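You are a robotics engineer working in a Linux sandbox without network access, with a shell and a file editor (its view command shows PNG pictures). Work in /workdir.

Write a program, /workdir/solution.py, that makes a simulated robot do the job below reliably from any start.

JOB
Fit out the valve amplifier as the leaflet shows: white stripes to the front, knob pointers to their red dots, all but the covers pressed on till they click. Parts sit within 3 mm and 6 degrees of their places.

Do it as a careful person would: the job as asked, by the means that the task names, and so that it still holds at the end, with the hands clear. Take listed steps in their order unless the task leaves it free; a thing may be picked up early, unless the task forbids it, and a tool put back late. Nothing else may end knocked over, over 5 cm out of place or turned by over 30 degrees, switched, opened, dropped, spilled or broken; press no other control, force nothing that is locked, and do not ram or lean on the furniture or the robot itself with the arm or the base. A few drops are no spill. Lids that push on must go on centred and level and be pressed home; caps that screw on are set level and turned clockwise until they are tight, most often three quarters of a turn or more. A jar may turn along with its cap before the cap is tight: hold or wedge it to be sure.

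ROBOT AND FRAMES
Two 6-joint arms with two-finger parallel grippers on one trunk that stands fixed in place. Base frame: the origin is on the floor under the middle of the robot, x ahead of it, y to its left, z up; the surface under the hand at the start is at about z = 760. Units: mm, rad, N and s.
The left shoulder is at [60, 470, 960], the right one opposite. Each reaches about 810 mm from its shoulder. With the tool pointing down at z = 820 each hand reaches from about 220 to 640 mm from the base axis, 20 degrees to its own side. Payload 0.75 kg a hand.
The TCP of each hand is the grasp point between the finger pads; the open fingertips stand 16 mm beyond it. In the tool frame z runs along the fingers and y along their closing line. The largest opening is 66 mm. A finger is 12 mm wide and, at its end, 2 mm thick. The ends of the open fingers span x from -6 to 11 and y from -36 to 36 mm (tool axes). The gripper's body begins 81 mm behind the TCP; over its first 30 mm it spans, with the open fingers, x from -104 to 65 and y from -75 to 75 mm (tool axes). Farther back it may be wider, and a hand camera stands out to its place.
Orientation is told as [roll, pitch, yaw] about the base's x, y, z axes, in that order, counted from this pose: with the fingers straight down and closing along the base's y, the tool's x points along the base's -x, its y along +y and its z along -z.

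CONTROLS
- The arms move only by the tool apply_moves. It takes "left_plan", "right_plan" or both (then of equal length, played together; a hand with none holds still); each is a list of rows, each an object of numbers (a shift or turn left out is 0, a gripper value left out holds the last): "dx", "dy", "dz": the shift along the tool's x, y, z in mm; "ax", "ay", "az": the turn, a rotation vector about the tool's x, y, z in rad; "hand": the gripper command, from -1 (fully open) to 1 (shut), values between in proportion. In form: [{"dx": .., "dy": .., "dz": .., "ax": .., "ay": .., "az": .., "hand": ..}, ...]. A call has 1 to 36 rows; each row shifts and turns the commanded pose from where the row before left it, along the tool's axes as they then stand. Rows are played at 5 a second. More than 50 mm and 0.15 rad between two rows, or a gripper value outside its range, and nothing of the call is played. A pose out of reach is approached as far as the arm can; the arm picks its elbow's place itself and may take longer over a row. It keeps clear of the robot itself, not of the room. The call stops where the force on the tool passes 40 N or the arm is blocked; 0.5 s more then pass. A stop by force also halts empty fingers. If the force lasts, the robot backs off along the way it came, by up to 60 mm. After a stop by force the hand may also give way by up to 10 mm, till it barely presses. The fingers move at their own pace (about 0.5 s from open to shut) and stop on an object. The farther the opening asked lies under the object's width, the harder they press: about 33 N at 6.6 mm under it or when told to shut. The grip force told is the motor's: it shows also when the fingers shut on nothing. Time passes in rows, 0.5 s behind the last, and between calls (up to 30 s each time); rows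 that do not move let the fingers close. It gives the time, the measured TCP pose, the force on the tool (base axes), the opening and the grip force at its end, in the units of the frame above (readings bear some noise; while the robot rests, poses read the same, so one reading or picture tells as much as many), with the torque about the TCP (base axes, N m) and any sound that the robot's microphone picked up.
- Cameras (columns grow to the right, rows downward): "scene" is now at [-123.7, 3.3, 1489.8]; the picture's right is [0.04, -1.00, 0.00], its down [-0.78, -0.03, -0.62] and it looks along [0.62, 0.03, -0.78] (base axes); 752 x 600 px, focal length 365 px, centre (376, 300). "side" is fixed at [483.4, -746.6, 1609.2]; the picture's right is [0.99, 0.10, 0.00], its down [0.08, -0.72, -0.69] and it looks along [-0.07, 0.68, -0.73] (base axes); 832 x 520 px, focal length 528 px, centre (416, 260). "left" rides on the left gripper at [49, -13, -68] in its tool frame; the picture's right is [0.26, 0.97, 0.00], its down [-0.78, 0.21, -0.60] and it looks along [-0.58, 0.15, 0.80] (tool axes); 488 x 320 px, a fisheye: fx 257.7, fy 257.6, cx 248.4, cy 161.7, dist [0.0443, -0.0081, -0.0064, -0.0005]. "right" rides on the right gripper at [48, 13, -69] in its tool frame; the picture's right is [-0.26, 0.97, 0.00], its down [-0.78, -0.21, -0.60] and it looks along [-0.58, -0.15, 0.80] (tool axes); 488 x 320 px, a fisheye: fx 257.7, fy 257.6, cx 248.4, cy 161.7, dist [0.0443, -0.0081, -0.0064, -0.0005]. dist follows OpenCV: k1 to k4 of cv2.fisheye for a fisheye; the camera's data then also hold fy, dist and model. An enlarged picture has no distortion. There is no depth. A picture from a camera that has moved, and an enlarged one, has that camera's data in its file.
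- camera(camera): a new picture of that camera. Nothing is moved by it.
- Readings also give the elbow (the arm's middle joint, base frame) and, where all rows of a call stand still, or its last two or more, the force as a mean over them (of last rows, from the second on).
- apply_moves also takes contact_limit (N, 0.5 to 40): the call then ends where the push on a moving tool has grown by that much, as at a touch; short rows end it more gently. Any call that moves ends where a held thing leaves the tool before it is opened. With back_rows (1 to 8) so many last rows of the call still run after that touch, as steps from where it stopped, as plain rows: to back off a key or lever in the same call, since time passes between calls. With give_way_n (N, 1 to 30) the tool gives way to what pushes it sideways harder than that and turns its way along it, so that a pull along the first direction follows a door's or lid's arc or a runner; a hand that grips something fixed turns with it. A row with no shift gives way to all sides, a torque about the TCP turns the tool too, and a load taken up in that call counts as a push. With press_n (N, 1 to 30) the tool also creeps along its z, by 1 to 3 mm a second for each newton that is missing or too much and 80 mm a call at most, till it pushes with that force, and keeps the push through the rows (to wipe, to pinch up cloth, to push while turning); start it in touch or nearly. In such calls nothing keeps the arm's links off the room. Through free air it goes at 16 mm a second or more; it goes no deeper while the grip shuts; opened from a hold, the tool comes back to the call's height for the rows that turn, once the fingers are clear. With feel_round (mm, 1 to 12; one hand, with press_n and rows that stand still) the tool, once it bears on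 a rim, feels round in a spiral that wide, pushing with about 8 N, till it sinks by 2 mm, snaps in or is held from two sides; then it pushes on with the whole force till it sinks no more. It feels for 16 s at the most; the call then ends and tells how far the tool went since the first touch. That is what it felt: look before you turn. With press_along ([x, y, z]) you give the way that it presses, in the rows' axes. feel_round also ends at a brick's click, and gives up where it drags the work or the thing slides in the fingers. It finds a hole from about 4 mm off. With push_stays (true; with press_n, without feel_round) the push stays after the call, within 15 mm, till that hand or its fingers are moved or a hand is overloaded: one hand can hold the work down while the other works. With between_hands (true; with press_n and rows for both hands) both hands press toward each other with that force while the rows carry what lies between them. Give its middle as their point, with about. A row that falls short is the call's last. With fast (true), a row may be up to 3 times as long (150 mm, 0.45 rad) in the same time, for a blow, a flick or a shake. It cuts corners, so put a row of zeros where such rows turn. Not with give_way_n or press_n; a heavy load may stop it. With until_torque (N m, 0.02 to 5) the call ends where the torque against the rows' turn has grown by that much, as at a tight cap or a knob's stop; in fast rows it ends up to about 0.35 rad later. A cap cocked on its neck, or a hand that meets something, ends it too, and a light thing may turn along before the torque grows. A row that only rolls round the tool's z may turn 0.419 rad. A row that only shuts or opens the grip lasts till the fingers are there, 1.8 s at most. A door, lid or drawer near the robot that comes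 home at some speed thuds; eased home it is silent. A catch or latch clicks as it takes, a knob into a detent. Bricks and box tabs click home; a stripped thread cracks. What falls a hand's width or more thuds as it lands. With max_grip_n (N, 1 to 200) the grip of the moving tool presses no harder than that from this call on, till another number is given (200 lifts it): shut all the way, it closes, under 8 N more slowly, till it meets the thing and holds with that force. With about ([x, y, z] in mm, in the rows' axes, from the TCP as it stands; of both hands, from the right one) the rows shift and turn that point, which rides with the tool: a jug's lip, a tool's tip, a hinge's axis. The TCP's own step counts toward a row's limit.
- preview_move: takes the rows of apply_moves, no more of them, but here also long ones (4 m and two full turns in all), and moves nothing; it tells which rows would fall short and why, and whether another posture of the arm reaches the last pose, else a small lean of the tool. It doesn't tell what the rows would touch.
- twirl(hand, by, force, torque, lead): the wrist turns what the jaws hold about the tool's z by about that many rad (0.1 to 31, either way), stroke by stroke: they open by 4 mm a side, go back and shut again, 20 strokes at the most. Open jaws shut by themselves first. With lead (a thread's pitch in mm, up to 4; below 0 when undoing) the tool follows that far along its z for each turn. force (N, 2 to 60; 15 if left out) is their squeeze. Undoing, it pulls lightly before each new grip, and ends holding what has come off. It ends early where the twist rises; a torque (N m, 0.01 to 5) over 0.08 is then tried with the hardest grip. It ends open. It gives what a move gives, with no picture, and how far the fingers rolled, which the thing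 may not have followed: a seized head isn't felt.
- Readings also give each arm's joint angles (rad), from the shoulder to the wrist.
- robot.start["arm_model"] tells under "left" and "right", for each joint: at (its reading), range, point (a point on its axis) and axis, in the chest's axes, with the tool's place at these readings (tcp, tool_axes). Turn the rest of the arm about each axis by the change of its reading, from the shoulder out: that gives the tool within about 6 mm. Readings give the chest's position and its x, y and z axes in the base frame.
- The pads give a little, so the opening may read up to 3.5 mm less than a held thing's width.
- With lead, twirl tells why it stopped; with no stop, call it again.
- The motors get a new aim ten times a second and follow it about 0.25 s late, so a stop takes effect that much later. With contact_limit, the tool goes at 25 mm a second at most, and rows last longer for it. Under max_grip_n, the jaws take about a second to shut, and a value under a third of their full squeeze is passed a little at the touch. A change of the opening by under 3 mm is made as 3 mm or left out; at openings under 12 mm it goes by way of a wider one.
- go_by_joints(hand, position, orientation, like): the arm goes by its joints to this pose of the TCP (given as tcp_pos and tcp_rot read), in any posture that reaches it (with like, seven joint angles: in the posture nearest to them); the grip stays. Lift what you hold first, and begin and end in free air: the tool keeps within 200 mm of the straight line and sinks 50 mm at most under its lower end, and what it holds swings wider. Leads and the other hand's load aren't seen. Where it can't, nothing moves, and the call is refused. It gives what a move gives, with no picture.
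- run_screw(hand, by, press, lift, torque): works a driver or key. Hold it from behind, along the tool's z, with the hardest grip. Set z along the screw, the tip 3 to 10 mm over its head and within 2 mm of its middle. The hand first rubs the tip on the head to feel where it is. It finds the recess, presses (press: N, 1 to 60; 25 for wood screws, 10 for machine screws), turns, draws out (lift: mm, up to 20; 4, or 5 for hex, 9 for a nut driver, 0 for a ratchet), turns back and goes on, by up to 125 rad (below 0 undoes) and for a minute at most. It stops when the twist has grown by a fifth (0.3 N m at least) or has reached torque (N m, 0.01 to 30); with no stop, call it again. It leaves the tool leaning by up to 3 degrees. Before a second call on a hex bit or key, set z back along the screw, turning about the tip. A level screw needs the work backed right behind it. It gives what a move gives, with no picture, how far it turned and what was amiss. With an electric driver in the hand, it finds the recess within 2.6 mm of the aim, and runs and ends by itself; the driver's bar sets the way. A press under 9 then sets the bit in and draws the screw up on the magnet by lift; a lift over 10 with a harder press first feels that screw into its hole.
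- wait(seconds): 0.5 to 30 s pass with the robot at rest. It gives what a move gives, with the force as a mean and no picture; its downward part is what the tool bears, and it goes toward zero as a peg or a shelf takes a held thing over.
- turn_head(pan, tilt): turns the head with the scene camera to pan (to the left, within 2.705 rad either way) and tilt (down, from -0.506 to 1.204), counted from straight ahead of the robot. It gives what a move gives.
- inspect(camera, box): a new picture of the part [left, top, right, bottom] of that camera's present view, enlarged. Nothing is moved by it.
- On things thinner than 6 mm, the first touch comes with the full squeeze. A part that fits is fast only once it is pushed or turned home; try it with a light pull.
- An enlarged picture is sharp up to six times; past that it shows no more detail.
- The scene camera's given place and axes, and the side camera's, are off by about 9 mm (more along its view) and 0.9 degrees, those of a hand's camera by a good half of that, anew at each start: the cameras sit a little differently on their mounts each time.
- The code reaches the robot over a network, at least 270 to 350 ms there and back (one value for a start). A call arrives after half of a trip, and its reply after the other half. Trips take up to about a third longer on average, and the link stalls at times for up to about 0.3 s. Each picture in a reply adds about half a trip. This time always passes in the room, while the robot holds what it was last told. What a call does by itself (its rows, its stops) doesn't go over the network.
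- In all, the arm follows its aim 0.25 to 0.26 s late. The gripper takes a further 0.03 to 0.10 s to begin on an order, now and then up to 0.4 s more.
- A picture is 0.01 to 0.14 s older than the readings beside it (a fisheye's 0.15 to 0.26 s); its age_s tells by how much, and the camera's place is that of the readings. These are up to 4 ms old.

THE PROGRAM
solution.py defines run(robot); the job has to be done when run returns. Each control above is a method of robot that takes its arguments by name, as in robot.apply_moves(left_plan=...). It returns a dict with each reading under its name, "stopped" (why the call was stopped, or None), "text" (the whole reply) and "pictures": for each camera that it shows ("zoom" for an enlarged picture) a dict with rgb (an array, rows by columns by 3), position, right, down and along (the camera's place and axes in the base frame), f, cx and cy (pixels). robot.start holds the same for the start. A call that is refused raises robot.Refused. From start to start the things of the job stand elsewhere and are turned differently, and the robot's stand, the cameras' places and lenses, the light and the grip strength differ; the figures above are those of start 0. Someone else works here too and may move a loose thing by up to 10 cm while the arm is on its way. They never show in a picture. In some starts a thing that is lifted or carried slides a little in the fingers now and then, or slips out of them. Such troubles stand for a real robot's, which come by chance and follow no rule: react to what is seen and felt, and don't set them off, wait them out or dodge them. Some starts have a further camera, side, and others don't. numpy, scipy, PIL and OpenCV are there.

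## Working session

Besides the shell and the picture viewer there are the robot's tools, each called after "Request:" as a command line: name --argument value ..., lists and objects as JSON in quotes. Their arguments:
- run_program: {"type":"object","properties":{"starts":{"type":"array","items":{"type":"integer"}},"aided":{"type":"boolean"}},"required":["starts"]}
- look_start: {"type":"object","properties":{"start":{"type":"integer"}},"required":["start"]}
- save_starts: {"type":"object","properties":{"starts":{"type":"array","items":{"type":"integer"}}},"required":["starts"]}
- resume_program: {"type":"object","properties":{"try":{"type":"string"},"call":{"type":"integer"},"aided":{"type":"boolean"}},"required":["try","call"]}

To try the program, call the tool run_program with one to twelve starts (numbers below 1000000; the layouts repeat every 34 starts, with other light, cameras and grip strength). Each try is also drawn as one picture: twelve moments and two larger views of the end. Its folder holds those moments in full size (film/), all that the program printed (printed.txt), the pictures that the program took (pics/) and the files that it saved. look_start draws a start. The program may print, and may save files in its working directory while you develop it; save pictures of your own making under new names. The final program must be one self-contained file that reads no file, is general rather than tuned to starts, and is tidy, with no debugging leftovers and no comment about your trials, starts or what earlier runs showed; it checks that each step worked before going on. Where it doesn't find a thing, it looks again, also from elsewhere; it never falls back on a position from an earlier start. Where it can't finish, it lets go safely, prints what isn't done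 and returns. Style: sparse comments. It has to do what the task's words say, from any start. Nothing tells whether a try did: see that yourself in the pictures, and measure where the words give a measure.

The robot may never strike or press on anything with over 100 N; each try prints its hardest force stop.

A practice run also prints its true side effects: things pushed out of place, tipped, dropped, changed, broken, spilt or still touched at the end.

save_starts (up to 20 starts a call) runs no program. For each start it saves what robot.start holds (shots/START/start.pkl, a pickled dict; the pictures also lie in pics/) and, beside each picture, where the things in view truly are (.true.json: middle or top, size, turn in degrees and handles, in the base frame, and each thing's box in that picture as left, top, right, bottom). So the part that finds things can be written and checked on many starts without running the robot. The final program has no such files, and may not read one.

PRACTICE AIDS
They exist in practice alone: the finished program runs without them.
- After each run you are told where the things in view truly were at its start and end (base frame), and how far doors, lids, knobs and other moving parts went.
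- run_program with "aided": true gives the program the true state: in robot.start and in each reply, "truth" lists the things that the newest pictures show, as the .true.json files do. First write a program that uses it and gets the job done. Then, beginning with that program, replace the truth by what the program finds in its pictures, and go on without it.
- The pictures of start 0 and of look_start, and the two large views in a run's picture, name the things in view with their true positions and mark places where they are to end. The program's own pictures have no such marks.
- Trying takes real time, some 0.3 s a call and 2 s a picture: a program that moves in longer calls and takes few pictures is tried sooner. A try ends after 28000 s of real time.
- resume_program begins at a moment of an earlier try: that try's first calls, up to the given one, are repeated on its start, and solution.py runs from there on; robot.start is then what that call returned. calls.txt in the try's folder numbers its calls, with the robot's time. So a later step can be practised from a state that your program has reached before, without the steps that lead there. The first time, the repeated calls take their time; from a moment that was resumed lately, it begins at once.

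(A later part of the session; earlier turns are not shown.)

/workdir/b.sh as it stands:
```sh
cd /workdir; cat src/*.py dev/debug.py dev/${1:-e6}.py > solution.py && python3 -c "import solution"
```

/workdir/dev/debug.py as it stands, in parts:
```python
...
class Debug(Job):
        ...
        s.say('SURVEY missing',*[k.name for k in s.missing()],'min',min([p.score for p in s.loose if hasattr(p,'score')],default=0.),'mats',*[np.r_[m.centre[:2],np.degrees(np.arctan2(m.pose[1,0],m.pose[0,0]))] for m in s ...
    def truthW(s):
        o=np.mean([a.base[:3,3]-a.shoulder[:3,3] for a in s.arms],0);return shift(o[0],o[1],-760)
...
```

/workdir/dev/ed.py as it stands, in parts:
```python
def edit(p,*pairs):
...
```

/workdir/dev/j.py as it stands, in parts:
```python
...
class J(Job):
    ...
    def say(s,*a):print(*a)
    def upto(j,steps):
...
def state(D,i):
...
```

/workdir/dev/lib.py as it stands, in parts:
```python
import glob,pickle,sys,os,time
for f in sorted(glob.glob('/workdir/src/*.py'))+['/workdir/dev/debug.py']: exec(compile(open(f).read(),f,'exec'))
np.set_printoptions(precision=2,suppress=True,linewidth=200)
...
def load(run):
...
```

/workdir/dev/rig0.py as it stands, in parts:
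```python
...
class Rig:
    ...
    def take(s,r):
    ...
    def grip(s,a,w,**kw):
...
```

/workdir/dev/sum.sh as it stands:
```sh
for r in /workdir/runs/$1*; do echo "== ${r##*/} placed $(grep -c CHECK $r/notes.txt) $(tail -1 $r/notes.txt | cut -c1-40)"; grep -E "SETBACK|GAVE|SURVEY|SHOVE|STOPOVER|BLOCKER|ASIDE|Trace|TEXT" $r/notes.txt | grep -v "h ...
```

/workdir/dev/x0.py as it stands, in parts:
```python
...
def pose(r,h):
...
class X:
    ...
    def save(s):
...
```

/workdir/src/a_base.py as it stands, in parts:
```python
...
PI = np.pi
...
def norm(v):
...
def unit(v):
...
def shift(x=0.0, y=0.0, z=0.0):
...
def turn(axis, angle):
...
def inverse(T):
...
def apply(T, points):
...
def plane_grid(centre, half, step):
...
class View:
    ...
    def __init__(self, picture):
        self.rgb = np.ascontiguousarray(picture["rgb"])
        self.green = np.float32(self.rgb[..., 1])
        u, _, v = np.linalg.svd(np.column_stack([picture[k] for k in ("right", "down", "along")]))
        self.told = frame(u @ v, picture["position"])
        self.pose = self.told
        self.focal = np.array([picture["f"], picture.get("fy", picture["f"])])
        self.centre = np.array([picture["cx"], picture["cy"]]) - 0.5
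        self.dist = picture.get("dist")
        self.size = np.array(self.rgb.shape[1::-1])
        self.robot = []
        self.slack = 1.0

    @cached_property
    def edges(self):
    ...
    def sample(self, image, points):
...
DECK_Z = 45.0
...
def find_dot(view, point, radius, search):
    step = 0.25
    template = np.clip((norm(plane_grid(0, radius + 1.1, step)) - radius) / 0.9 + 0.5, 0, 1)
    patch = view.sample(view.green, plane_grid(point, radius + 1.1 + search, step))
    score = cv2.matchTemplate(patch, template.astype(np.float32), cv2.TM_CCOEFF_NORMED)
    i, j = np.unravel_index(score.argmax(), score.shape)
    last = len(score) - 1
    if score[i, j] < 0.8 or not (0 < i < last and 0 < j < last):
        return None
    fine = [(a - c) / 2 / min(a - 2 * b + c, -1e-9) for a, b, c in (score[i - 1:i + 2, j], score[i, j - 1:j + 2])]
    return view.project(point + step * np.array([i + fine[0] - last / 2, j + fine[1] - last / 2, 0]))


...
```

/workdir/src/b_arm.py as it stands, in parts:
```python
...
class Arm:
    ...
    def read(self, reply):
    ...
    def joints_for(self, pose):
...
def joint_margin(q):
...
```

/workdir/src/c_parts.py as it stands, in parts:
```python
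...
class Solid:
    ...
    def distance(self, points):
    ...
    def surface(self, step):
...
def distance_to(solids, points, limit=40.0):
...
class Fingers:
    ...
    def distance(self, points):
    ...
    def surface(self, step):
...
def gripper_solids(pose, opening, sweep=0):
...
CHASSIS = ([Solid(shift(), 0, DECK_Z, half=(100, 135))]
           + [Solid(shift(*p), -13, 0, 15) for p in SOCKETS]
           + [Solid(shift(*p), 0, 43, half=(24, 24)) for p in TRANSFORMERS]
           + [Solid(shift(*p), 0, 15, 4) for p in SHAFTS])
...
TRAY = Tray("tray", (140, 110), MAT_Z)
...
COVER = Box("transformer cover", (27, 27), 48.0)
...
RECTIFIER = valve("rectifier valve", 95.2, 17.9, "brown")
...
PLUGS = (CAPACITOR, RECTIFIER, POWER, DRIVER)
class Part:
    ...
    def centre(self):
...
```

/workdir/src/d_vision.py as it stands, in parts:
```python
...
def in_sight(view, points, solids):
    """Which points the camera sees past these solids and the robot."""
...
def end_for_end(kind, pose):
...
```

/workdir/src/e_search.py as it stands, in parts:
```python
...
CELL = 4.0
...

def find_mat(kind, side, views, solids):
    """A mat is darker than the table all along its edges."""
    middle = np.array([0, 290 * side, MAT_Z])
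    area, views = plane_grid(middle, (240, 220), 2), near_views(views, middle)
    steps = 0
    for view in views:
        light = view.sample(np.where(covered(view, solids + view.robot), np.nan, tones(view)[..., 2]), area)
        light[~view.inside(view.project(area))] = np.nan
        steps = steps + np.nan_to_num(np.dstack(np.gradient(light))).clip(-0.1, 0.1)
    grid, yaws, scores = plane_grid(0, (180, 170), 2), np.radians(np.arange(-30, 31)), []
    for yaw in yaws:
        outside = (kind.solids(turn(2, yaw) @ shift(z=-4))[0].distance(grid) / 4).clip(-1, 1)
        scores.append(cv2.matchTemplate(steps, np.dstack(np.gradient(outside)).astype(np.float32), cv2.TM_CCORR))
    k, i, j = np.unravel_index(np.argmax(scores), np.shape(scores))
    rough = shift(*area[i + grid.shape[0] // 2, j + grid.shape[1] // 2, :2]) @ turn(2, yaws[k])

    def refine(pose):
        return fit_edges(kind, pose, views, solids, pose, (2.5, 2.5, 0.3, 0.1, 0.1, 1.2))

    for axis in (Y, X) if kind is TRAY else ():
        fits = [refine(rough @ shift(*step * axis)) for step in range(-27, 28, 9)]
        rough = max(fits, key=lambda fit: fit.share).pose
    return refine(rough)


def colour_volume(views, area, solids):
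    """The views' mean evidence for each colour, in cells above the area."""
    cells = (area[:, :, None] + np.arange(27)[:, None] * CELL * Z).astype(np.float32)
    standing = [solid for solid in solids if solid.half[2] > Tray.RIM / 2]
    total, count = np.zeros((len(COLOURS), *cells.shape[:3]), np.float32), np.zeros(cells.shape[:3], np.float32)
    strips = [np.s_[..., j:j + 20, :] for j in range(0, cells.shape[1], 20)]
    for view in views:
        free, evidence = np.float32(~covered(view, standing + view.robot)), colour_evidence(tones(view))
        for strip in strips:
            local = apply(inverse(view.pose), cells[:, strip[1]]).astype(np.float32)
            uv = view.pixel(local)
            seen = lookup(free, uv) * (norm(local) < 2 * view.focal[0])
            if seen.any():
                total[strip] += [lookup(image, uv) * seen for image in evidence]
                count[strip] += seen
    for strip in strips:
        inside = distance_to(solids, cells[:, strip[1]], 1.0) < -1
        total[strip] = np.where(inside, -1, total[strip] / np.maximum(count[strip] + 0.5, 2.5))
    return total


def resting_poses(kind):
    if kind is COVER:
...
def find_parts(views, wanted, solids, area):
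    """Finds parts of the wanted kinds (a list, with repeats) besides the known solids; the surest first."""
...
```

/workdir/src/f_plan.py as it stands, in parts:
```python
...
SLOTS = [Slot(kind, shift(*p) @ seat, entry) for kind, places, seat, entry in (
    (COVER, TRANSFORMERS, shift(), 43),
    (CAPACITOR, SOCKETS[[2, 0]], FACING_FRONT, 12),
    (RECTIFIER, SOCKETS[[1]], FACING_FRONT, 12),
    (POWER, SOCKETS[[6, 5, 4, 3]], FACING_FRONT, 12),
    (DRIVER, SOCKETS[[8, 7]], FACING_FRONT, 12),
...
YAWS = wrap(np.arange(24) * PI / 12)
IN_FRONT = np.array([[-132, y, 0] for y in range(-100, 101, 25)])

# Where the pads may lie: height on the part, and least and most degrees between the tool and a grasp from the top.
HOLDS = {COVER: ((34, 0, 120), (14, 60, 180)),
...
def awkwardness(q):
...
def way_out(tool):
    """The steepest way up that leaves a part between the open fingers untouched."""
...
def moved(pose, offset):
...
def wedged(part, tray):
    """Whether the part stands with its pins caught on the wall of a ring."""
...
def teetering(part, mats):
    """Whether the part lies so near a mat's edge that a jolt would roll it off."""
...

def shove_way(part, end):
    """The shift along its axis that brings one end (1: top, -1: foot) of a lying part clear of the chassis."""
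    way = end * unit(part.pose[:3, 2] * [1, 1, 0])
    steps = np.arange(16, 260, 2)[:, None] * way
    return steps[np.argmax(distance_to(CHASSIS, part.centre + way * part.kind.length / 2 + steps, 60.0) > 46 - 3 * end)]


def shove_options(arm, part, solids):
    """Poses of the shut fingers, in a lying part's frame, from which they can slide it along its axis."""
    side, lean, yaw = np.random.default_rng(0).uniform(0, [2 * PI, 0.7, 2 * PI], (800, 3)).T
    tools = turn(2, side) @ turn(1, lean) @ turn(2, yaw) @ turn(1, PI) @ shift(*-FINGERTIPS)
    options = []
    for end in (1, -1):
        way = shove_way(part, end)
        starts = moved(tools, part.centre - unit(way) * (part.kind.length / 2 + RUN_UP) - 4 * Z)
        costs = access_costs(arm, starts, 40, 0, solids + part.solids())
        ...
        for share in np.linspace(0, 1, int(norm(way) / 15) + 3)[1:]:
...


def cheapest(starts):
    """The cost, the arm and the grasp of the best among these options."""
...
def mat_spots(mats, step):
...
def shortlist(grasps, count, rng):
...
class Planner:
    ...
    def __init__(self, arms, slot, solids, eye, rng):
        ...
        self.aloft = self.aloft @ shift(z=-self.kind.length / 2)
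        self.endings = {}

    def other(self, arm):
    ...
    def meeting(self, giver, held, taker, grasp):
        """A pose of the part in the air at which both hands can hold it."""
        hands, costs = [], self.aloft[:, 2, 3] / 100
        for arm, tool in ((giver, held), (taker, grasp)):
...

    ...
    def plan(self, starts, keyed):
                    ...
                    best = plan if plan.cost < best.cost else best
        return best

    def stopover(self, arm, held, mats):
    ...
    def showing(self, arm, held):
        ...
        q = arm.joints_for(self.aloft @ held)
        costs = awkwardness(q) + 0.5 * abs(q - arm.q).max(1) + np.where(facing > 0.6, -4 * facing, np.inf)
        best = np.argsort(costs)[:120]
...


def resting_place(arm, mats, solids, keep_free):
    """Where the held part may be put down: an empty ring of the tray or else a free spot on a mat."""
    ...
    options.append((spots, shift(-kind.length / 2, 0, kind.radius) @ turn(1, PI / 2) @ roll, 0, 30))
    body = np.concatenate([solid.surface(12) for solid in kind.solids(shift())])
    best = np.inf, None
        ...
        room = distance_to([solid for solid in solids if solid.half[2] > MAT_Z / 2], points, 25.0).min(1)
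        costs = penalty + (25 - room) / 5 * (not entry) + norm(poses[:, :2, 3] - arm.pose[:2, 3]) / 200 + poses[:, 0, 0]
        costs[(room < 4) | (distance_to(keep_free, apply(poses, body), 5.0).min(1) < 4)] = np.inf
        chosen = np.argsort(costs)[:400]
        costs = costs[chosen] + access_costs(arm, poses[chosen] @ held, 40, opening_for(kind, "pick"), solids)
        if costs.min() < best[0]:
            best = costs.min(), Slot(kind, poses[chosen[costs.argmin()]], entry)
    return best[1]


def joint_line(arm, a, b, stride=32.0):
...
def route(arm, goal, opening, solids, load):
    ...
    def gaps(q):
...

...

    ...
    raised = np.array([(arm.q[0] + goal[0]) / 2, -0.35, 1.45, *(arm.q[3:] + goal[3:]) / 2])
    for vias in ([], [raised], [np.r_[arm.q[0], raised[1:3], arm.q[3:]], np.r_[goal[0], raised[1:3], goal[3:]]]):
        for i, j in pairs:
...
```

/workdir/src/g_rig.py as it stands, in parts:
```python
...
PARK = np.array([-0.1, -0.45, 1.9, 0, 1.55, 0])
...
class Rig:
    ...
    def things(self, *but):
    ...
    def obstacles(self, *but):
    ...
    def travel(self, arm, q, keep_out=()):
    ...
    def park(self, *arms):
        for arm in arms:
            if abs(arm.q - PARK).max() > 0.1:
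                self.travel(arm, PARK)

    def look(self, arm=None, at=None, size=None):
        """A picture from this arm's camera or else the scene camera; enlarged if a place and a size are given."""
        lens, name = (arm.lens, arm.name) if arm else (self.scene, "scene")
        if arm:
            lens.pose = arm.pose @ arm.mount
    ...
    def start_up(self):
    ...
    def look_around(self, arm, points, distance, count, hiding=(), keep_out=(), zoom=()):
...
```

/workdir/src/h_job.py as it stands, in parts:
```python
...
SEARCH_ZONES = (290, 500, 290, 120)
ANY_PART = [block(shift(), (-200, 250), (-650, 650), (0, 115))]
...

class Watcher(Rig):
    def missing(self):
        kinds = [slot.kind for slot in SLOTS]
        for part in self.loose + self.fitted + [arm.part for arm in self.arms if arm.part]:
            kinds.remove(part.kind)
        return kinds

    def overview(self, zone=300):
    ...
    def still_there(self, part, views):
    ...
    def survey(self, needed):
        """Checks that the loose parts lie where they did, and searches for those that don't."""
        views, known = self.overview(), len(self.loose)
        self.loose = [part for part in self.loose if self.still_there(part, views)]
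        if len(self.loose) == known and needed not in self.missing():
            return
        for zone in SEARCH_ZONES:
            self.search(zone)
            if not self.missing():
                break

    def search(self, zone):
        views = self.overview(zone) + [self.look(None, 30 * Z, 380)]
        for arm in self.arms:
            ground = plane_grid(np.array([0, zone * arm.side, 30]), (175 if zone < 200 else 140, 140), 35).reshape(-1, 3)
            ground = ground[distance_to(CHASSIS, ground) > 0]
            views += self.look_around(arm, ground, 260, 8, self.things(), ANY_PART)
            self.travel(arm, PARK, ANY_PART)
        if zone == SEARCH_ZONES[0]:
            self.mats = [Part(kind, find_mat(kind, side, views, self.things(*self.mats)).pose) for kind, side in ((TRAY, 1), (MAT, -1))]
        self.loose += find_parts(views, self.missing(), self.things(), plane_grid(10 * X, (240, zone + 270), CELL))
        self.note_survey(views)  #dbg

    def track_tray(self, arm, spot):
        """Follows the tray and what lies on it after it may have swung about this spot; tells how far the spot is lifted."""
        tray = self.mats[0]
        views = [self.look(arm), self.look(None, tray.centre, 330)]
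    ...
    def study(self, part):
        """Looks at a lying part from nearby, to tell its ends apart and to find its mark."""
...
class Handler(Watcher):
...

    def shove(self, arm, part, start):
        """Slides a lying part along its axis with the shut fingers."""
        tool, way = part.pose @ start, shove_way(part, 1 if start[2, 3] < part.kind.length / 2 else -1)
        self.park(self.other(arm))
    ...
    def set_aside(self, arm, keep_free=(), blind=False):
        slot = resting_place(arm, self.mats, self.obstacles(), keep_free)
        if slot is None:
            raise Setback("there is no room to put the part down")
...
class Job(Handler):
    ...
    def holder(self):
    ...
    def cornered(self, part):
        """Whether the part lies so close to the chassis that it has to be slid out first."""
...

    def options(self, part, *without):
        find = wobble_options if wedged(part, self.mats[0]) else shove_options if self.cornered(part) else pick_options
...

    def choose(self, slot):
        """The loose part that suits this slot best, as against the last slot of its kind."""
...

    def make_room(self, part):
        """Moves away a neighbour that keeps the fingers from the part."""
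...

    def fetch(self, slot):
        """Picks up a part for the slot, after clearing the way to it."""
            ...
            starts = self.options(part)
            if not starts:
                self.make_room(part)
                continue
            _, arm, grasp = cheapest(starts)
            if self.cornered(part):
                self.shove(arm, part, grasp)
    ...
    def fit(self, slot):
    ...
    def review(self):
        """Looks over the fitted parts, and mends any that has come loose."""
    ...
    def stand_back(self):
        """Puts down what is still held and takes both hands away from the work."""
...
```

View /workdir/v/a.png

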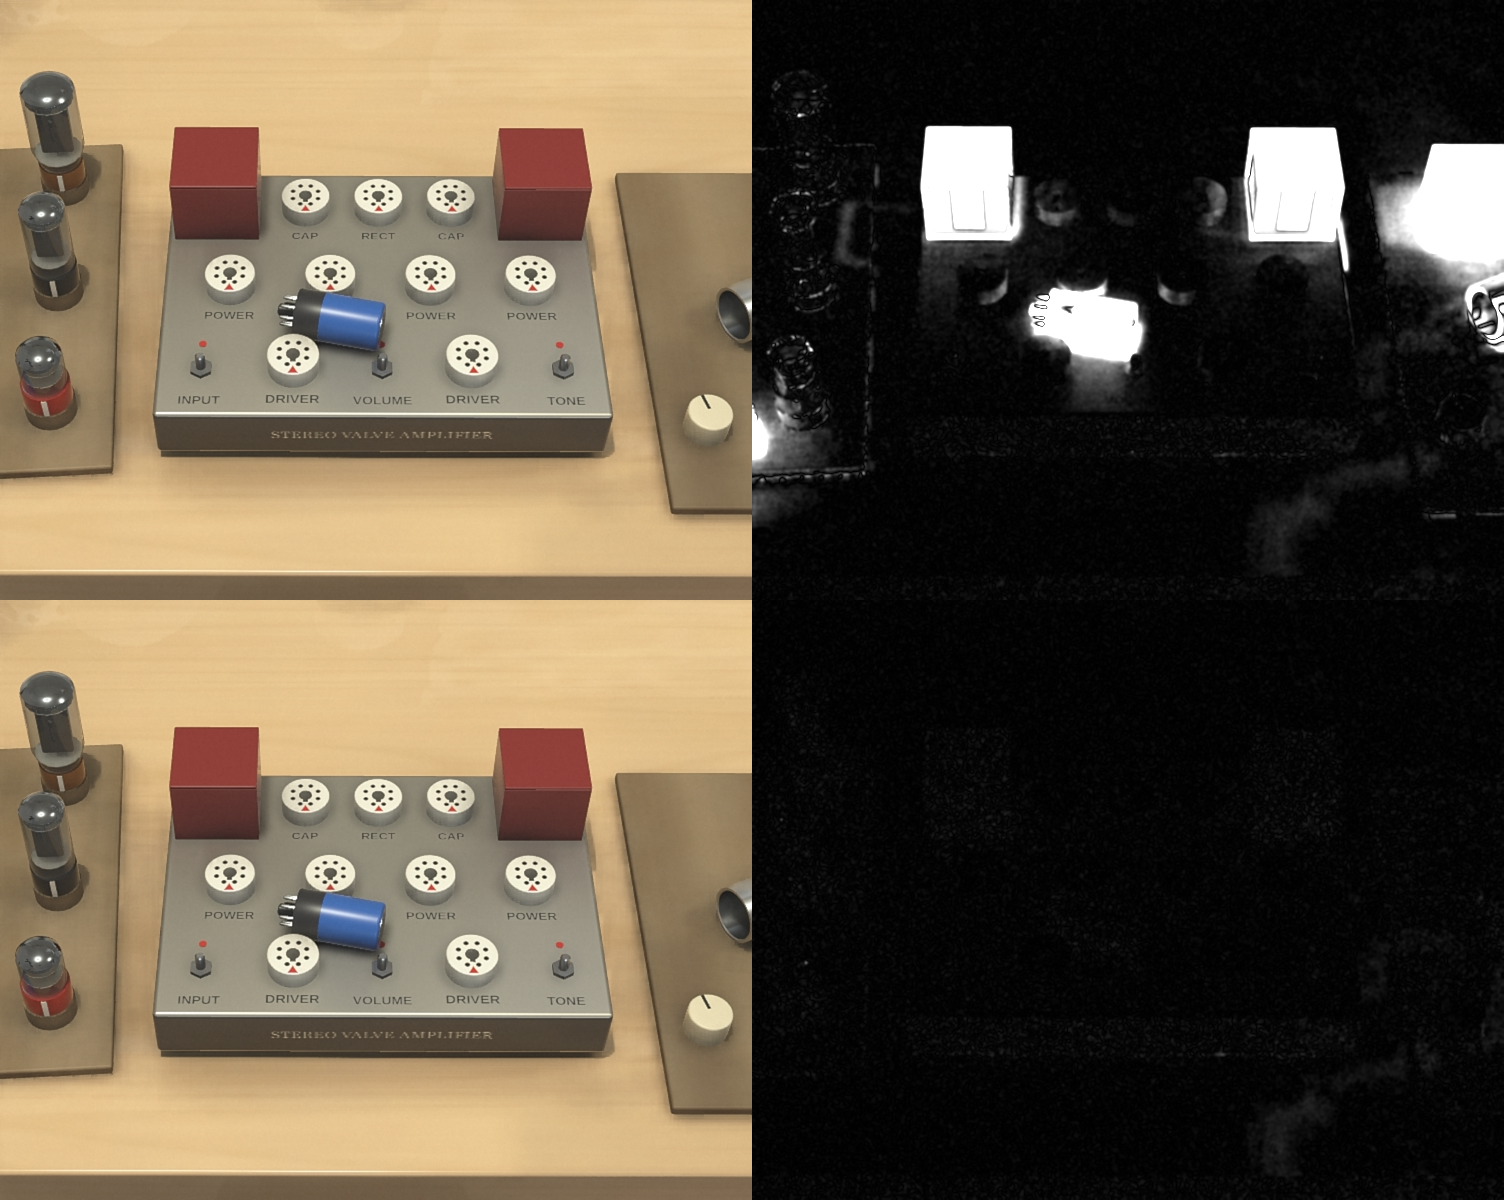

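```bash
cd /workdir && cp -r src dev/src_035 && cat > /tmp/e.py <<'E'
exec(open('dev/ed.py').read())
edit('a_base.py',("        self.slack = 1.0\n","        self.slack = 1.0\n        self.changed = None\n"))
edit('e_search.py',
("def find_mat(kind, side, views, solids):",'''def changes(before, after):
    """For each pixel, from 0 where two pictures of one camera agree to 1 where they differ."""
    ratio = np.log(np.float32(after.rgb) + 20) - np.log(np.float32(before.rgb) + 20)
    return np.clip(norm(cv2.GaussianBlur(ratio - np.median(ratio, (0, 1)), (0, 0), 0.8)) / 0.25 - 0.2, 0, 1)


def changed_spots(view, solids):
    """The places on the table and the deck that have changed most."""
    spots = plane_grid(np.array([50, 0, 15]), (210, 720), 8)
    spots[CHASSIS[0].distance(spots) < 0, 2] += DECK_Z
    seen = in_sight(view, spots.reshape(-1, 3) + 6 * Z, solids).reshape(spots.shape[:2])
    change = ndimage.gaussian_filter(view.sample(view.changed, spots) * seen, 1.5)
    peaks = (change == ndimage.maximum_filter(change, 11)) & (change > 0.2)
    return spots[peaks][np.argsort(-change[peaks])][:4]


def find_mat(kind, side, views, solids):'''),
("    spots = plane_grid(np.array([50, 0, 15]), (210, 720), 8)","    spots = plane_grid(50 * X + 15 * Z, (210, 720), 8)"),
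("""        total[strip] = np.where(inside, -1, total[strip] / np.maximum(count[strip] + 0.5, 2.5))
""","""        total[strip] = np.where(inside, -1, total[strip] / np.maximum(count[strip] + 0.5, 2.5))
    for view in views:
        if view.changed is not None:
            total += view.sample(view.changed, cells) - 0.8
"""))
edit('f_plan.py',
(("def shove_way(part, end):","def shove_options"),'''def shove_way(part, end, flanks):
    """The shift along its axis that brings one end (1: top, -1: foot) of a lying part clear of the solids beside it."""
    way = end * unit(part.pose[:3, 2] * [1, 1, 0])
    steps = np.arange(16, 260, 2)[:, None] * way
    fingers = (part.centre + way * (part.kind.length / 2 - 16 + 4 * end) + 35 * Z
               + np.array([[1], [-1]]) * (part.kind.radius + 6) * np.cross(way, Z))
    return steps[np.argmax(distance_to(flanks, fingers + steps[:, None]).min(1) > 26)]


'''),
('''def shove_options(arm, part, solids):''','''def shove_options(arm, part, solids, flanks):'''),
("        way = shove_way(part, end)\n","        way = shove_way(part, end, flanks)\n"),
("        self.endings = {}\n","        self.exposure = (self.aloft[:, 2, 3] - self.aloft[:, 0, 3] / 2) / 100\n        self.endings = {}\n"),
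("hands, costs = [], self.aloft[:, 2, 3] / 100","hands, costs = [], self.exposure"),
("costs = awkwardness(q) + 0.5 * abs(q - arm.q).max(1) +","costs = self.exposure + awkwardness(q) + 0.5 * abs(q - arm.q).max(1) +"),
("IN_FRONT = np.array([[-132, y, 0] for y in range(-100, 101, 25)])\n","IN_FRONT = np.array([[-132, y, 0] for y in range(-100, 101, 25)])\nOUTSIDE = np.array([[x, y, 0] for x in (-70, -30, 10) for y in (460, -460)])\n"),
(("def resting_place(arm, mats, solids, keep_free):","    body = np.concatenate([solid.surface(12)"),'''def resting_place(arm, kind, held, mats, solids, keep_free):
    """The cost and the place of putting a part down: in an empty ring of the tray, on a mat or else on the table."""
    spots = np.r_[mat_spots(mats, 24), OUTSIDE[distance_to([mat.solids()[0] for mat in mats], OUTSIDE, 50.0) > 45]]
    if kind in PLUGS:
        options = [(apply(mats[0].pose, TRAY.RINGS), shift(z=1), 11, 0)]
    else:
        options = [(spots, shift(), 0, 0), (spots, end_for_end(kind, shift()), 0, 0)]
    roll = -np.arctan2(held[1, 2], held[0, 2])
    roll = turn(2, round(roll / PI * 2) * PI / 2 if kind is COVER else roll)
    options.append((spots, shift(-kind.length / 2, 0, kind.radius) @ turn(1, PI / 2) @ roll, 0, 30))
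'''),
("+ norm(poses[:, :2, 3] - arm.pose[:2, 3]) / 200 + poses[:, 0, 0]\n","+ norm(poses[:, :2, 3] - arm.pose[:2, 3]) / 200 + poses[:, 0, 0]\n        costs += 8 * (places[:, 2] == 0).repeat(len(YAWS))\n"),
("        chosen = np.argsort(costs)[:400]\n","        costs[awkwardness(arm.joints_for(poses @ held)) == np.inf] = np.inf\n        chosen = np.argsort(costs)[:400]\n"),
("    return best[1]\n","    return best\n"),
(("    for vias in ([], [raised]","    return None\n"),'''    detours = [[], [raised], [np.r_[arm.q[0], raised[1:3], arm.q[3:]], np.r_[goal[0], raised[1:3], goal[3:]]]]
    rng = np.random.default_rng(0)
    strays = rng.choice([arm.q, raised, goal], 300) + rng.normal(0, 0.35, (300, 6))
    for vias in detours + [[q] for q in strays[joint_margin(strays) > 0]]:
        for i, j in pairs:
            corners = [rise[i], *vias, fall[j]]
            across = np.concatenate([joint_line(arm, a, b) for a, b in zip(corners, corners[1:])])
            free = gaps(np.r_[rise[[i]], (np.r_[rise[[i]], across[:-1]] + across) / 2, across])
            if free.min() > min(16, free[0] - 1, free[-1] - 1):
                return np.concatenate([rise[1:i + 1], rise[[i] * (i > 0)], across, fall[[j] * (j > 0)], fall[:j][::-1]])
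'''))
edit('f_plan.py',(("    for vias in detours + [[q]","    return None\n"),'''    ways = [(vias, pair) for vias in detours for pair in pairs]
    for vias, (i, j) in ways + [([q], rng.choice(pairs)) for q in strays[joint_margin(strays) > 0]]:
        corners = [rise[i], *vias, fall[j]]
        across = np.concatenate([joint_line(arm, a, b) for a, b in zip(corners, corners[1:])])
        free = gaps(np.r_[rise[[i]], (np.r_[rise[[i]], across[:-1]] + across) / 2, across])
        if free.min() > min(16, free[0] - 1, free[-1] - 1):
            return np.concatenate([rise[1:i + 1], rise[[i] * bool(i)], across, fall[[j] * bool(j)], fall[:j][::-1]])
'''))
edit('g_rig.py',
('''            if abs(arm.q - PARK).max() > 0.1:
                self.travel(arm, PARK)
''','''            if abs(arm.q - PARK).max() > 0.1:
                try:
                    self.travel(arm, PARK)
                except Setback:
                    self.travel(self.other(arm), PARK)
                    self.travel(arm, PARK)
'''))
edit('h_job.py',
('''class Watcher(Rig):
''','''class Watcher(Rig):
    def __init__(self, robot):
        super().__init__(robot)
        self.reference = None

'''),
(("        views, known = self.overview(), len(self.loose)","    def search(self, zone):"),'''        views, known = self.overview(), len(self.loose)
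        self.loose = [part for part in self.loose if self.still_there(part, views)]
        whole = self.look()
        if len(self.loose) < known or needed in self.missing():
            if self.reference and all(self.still_there(mat, views) for mat in self.mats):
                self.trace(whole)
            for zone in SEARCH_ZONES:
                if self.missing():
                    self.search(zone)
        if not self.missing():
            self.reference = whole

    def trace(self, whole):
        """Searches where the scene has changed since all parts were last seen."""
        whole.changed = changes(self.reference, whole)
        for spot in changed_spots(whole, self.things()):
            if self.missing():
                arm, ground = self.arms[int(spot[1] < 0)], plane_grid(spot + 10 * Z, 20, 20).reshape(-1, 3)
                views = [whole, self.look(None, spot, 250)] + self.look_around(arm, ground, 200, 5, self.things(), ANY_PART)
                self.travel(arm, PARK, ANY_PART)
                self.loose += find_parts(views, self.missing(), self.things(), plane_grid(spot - 15 * Z, 100, CELL))
                self.note_trace(spot, views)  #dbg

'''),
("shove_way(part, 1 if start[2, 3] < part.kind.length / 2 else -1)","shove_way(part, 1 if start[2, 3] < part.kind.length / 2 else -1, self.flanks(part))"),
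("    def shove(self, arm, part, start):",'''    def flanks(self, part):
        return self.things(part, *self.mats, *(each for each in self.loose if each.upright))

    def shove(self, arm, part, start):'''),
("        slot = resting_place(arm, self.mats, self.obstacles(), keep_free)\n","        _, slot = resting_place(arm, arm.part.kind, inverse(arm.hold), self.mats, self.obstacles(), keep_free)\n"),
(("    def options(self, part, *without):","    def choose(self, slot):"),'''    def options(self, part, *without, shoving=False):
        find = wobble_options if wedged(part, self.mats[0]) else pick_options
        if shoving or self.cornered(part):
            find = partial(shove_options, flanks=self.flanks(part))
        return {arm: start for arm in self.arms if len((start := find(arm, part, self.obstacles(part, *without))).costs)}

'''),
(("    def make_room(self, part):","    def fetch(self, slot):"),'''    def move_aside(self, part, starts, keep_free=()):
        """Takes a loose part to a free place; tells whether there is one."""
        keep_free, solids = [*keep_free, *part.solids()], self.obstacles(part)
        choices = [(cost + resting_place(arm, part.kind, grasp, self.mats, solids, keep_free)[0], arm, grasp)
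                   for arm, start in starts.items() for grasp, cost in zip(*shortlist(start, 4, self.rng))]
        cost, arm, grasp = min(choices, key=lambda choice: choice[0])
        part.failures += 1
        if cost < np.inf:
            self.pick(arm, part, grasp)
            self.set_aside(arm, keep_free)
        return cost < np.inf

    def blockers(self, part, waiting):
        """The least groups of neighbours that keep the fingers from the part, each with the options that it hides."""
        near = [each for each in self.loose if each not in waiting and norm(each.centre - part.centre) < 110]
        groups = {}
        for count in (1, 2, 3):
            for group in map(frozenset, combinations(near, count)):
                if not any(known < group for known in groups) and (starts := self.options(part, *group)):
                    groups[group] = starts
        return groups

    def make_room(self, part, *waiting):
        """Takes away a neighbour that keeps the fingers from the part, or slides the two apart; tells whether it could."""
        groups, choices = self.blockers(part, (part, *waiting)), []
        blockers = [each for each in self.loose if any(each in group for group in groups)]
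        free = {each: starts for each in blockers if not self.cornered(each) and (starts := self.options(each))}
        for group, starts in groups.items():
            cost, _, grasp = cheapest(starts)
            cost += 6 / sum(len(start.costs) for start in starts.values()) + 20 * len(group) + 40 * len(group - free.keys())
            cost += sum(3 * each.failures + 4 * (not each.upright) + 6 * wedged(each, self.mats[0]) for each in group)
            choices += [(cost + cheapest(free[each])[0], each, part.pose @ grasp) for each in free if each in group]
        for _, blocker, tool in sorted(choices, key=lambda choice: choice[0]):
            needed = [s for rise in (0, 15) for s in gripper_solids(moved(tool, rise * way_out(tool)), 2 * part.kind.radius, 13)]
            self.say("BLOCKER", blocker.kind.name, blocker.centre)  #dbg
            if self.move_aside(blocker, free[blocker], needed):
                return True
        if any(self.make_room(each, part, *waiting) for each in blockers if each not in free):
            return True
        shoves = [(*cheapest(starts), each) for each in [part] + blockers
                  if not waiting and not each.upright and (starts := self.options(each, shoving=True))]
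        if shoves:
            _, arm, start, each = min(shoves, key=lambda shove: shove[0])
            self.shove(arm, each, start)
        return bool(shoves)

    def secure(self, wanted):
        """Moves a part that would roll off the mat as the wanted one is taken; tells whether there was one."""
        for part in self.loose:
            beside = part is not wanted and part.centre[1] * wanted.centre[1] > 0
            if beside and part.failures < 2 and teetering(part, self.mats) and self.options(part):
                self.study(part)
                if starts := self.options(part):
                    self.move_aside(part, starts)
                return True
        return False

'''),
('''            if not starts:
                self.make_room(part)
                continue
''','''            if not starts:
                if self.make_room(part):
                    continue
                break
'''))
edit('/workdir/dev/debug.py',("    def truthW(s):","""    def note_trace(s,spot,views):
        s.extra.setdefault('traces',[]).append(dict(spot=spot,ref=s.reference.n,views=[v.n for v in views],loose=[(p.kind.name,p.pose) for p in s.loose],fitted=[(p.kind.name,p.pose) for p in s.fitted],mats=[p.pose for p in s.mats],missing=[k.name for k in s.missing()]))
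        s.say('TRACE',spot,'missing',*[k.name for k in s.missing()],'last',*([s.loose[-1].kind.name,s.loose[-1].centre,getattr(s.loose[-1],'score',0)] if s.loose else []))
    def truthW(s):"""))
E
python3 /tmp/e.py && sh b.sh && cat > dev/t_c.py <<'E'
exec(open('/workdir/dev/j.py').read())
def dry(j):
    def pick(arm,part,grasp):print('pick',arm.name,part.kind.name,part.centre);j.loose.remove(part);arm.part=part;arm.hold=inverse(grasp)
    def set_aside(arm,keep=()):
        c,s=resting_place(arm,arm.part.kind,inverse(arm.hold),j.mats,j.obstacles(),keep);print('aside',c,s.pose[:3,3],s.pose[:3,2]);arm.part.pose=s.pose;j.loose.append(arm.part);arm.part=None
    def shove(arm,part,start):
        way=shove_way(part,1 if start[2,3]<part.kind.length/2 else -1,j.flanks(part));print('shove',arm.name,part.kind.name,way,(part.pose@start)[:3,2]);part.pose=moved(part.pose,way)
    j.pick,j.set_aside,j.shove=pick,set_aside,shove
def clear(j,part):
    dry(j)
    for _ in range(6):
        t=time.time();o=j.options(part)
        if o and j.cornered(part):_,a,g=cheapest(o);j.shove(a,part,g);continue
        if o:print('options',{a.name:(len(s.costs),s.costs.min().round(1)) for a,s in o.items()});return True
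        r=j.make_room(part);print(r,round(time.time()-t,1))
        if not r:return False
if __name__=='__main__':
    D=load('035_start369');j,part=state(D,21);clear(j,part)
    D=load('035_start368');j,part=state(D,1);dry(j);t=time.time();j.move_aside(part,j.options(part));print(time.time()-t)
    for r in('030_start19','030_start25'):
        D=load(r);j=J(D,D['surveys'][0]);j.upto(2);clear(j,[p for p in j.loose if p.kind is RECTIFIER][0])
E
python3 dev/t_c.py; grep -h SHOVE runs/030_start19/notes.txt runs/030_start25/notes.txt
```

```text
shove left capacitor [ 1.69 15.91 -0.  ] [ 0.08 -0.1  -0.99]
True 22.6
options {'left': (14, np.float64(0.9))}
pick right valve shield [-108.31 -170.68   26.2 ]
aside 1.7301617868877188 [ -11.42 -227.03   76.02] [ 0.  0. -1.]
6.590725421905518
BLOCKER power valve [  0.51 207.86  52.58]
pick left power valve [  0.51 207.86  52.58]
aside -0.05531598482501765 [-94.63 279.82   9.19] [0. 0. 1.]
True 9.8
shove left rectifier valve [30.    0.35  0.  ] [ 0.09 -0.24 -0.97]
options {'left': (8, np.float64(2.4))}
options {'left': (35, np.float64(1.3))}
[914|99] SHOVE rectifier valve [ 67.5 153.6 19.1] [30. 0.6 0. ] 44.95 [ 0.3 -0.1 -1. ] [ 0.1 -1. 0.1] [-5.4 4.3 0.4]
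```

```bash
cd /workdir && cat > dev/e16.py <<'E'
import os
ATTEMPTS=7
class Lost(Exception):pass
class Rough(Debug):
    "lets go of parts at random moments, and seats one askew"
    def __init__(s,robot,n):
        super().__init__(robot);s.luck=np.random.default_rng(n);s.rough=n>=1000;s.lost=[];s.skew=PLUGS[n%4] if s.rough else None;s.dropped=set()
    def missing(s):
        m=super().missing()
        for k in s.lost:
            if k in m:m.remove(k)
        return m
    def follow(s,arm,path,free=True,**o):
        if s.rough and arm.part and free and traceback.extract_stack()[-2].name=='travel' and len(path)>8 and arm.part.kind not in s.dropped and s.luck.random()<.2:
            super().follow(arm,path[:s.luck.integers(3,len(path))]);s.dropped.add(arm.part.kind)
            s.say('DROP',arm.part.kind.name,arm.pose[:3,3]);s.grip(arm,2*arm.part.kind.radius+12);s.take(s.robot.wait(seconds=2));return False
        return super().follow(arm,path,free,**o)
    def lower(s,arm,slot,blind=False):
        if slot.kind is s.skew and slot.entry==12:
            s.skew=None;slot=copy(slot);slot.pose=slot.pose@turn(2,.15);s.say('SKEW')
        return super().lower(arm,slot,blind)
    def choose(s,slot):
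        if not any(p.kind is slot.kind for p in s.loose):
            s.lost.append(slot.kind);s.say('LOST',slot.kind.name);raise Lost
        return super().choose(slot)
    def fetch(s,slot):
        if s.robot.last['t']>4300:raise Lost
        return super().fetch(slot)
def run(robot):
    m=re.search(r'start(\d+)',os.getcwd());s=Rough(robot,int(m[1]) if m else 0);s.say(os.getcwd())
    try:
        s.start_up()
        for slot in SLOTS:
            if s.robot.last['t']>4200:return
            try:
                s.fit(slot)
                if s.popped or slot is SLOTS[-1]:s.review()
            except Lost:pass
            except Setback as e:
                s.say('GAVE UP',e);s.stand_back()
                if s.holder():return
        s.stand_back()
    except Exception:s.say(traceback.format_exc())
    finally:s.save()
E
cat > dev/e17.py <<'E'
import os
def run(robot):print(os.getcwd(),sys.argv,robot.start['left_tcp_pos'],[k for k in robot.start])
E
sed -i 's/SETBACK|GAVE/DROP|LOST|TRACE|SKEW|SETBACK|GAVE/' dev/sum.sh; sh b.sh e17
```

```text
(no output)
```

Request:
run_program --starts '[0]' --aided true

```text
start 0: the program ran to its end; ended at 0 s after 0 calls; force stops 0; side effects: none; picture: runs/036_start0/film.png
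truly, at the start (base frame, mm): transformer cover middle [468.0, -145.0, 792.0], turned -88.0 degrees; transformer cover middle [473.0, -255.0, 792.0], turned -88.0 degrees; power valve middle [276.0, 414.0, 811.0], turned -82.0 degrees; power valve middle [379.0, 355.0, 811.0], turned -82.0 degrees; power valve middle [389.0, 284.0, 811.0], turned -82.0 degrees; power valve middle [473.0, 368.0, 811.0], turned -82.0 degrees; driver valve middle [295.0, 271.0, 799.0], turned -82.0 degrees; driver valve middle [370.0, 427.0, 799.0], turned -82.0 degrees; rectifier valve middle [483.0, 297.0, 817.0], turned -82.0 degrees; capacitor middle [251.0, 337.0, 783.0], turned -51.0 degrees; capacitor middle [320.0, 346.0, 783.0], turned 100.0 degrees; valve shield middle [362.0, -170.0, 786.0], turned -157.0 degrees; valve shield middle [373.0, -318.0, 786.0], turned 60.0 degrees; amplifier knob middle [296.0, -140.0, 776.0], turned -107.0 degrees; amplifier knob middle [286.0, -208.0, 776.0], turned -88.0 degrees; amplifier knob middle [289.0, -278.0, 776.0], turned -88.0 degrees
truly, at the end (base frame, mm): transformer cover middle [468.0, -145.0, 792.0], turned -88.0 degrees; transformer cover middle [473.0, -255.0, 792.0], turned -88.0 degrees; power valve middle [276.0, 414.0, 811.0], turned -82.0 degrees; power valve middle [379.0, 355.0, 811.0], turned -82.0 degrees; power valve middle [389.0, 284.0, 811.0], turned -82.0 degrees; power valve middle [473.0, 368.0, 811.0], turned -82.0 degrees; driver valve middle [295.0, 271.0, 799.0], turned -82.0 degrees; driver valve middle [370.0, 427.0, 799.0], turned -82.0 degrees; rectifier valve middle [483.0, 297.0, 817.0], turned -82.0 degrees; capacitor middle [251.0, 337.0, 783.0], turned -51.0 degrees; capacitor middle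 [320.0, 346.0, 783.0], turned 100.0 degrees; valve shield middle [362.0, -170.0, 786.0], turned -157.0 degrees; valve shield middle [373.0, -318.0, 786.0], turned 60.0 degrees; amplifier knob middle [296.0, -140.0, 776.0], turned -107.0 degrees; amplifier knob middle [286.0, -208.0, 776.0], turned -88.0 degrees; amplifier knob middle [289.0, -278.0, 776.0], turned -88.0 degrees
```

```bash
cd /workdir && sh b.sh e16
```

```text
(no output)
```

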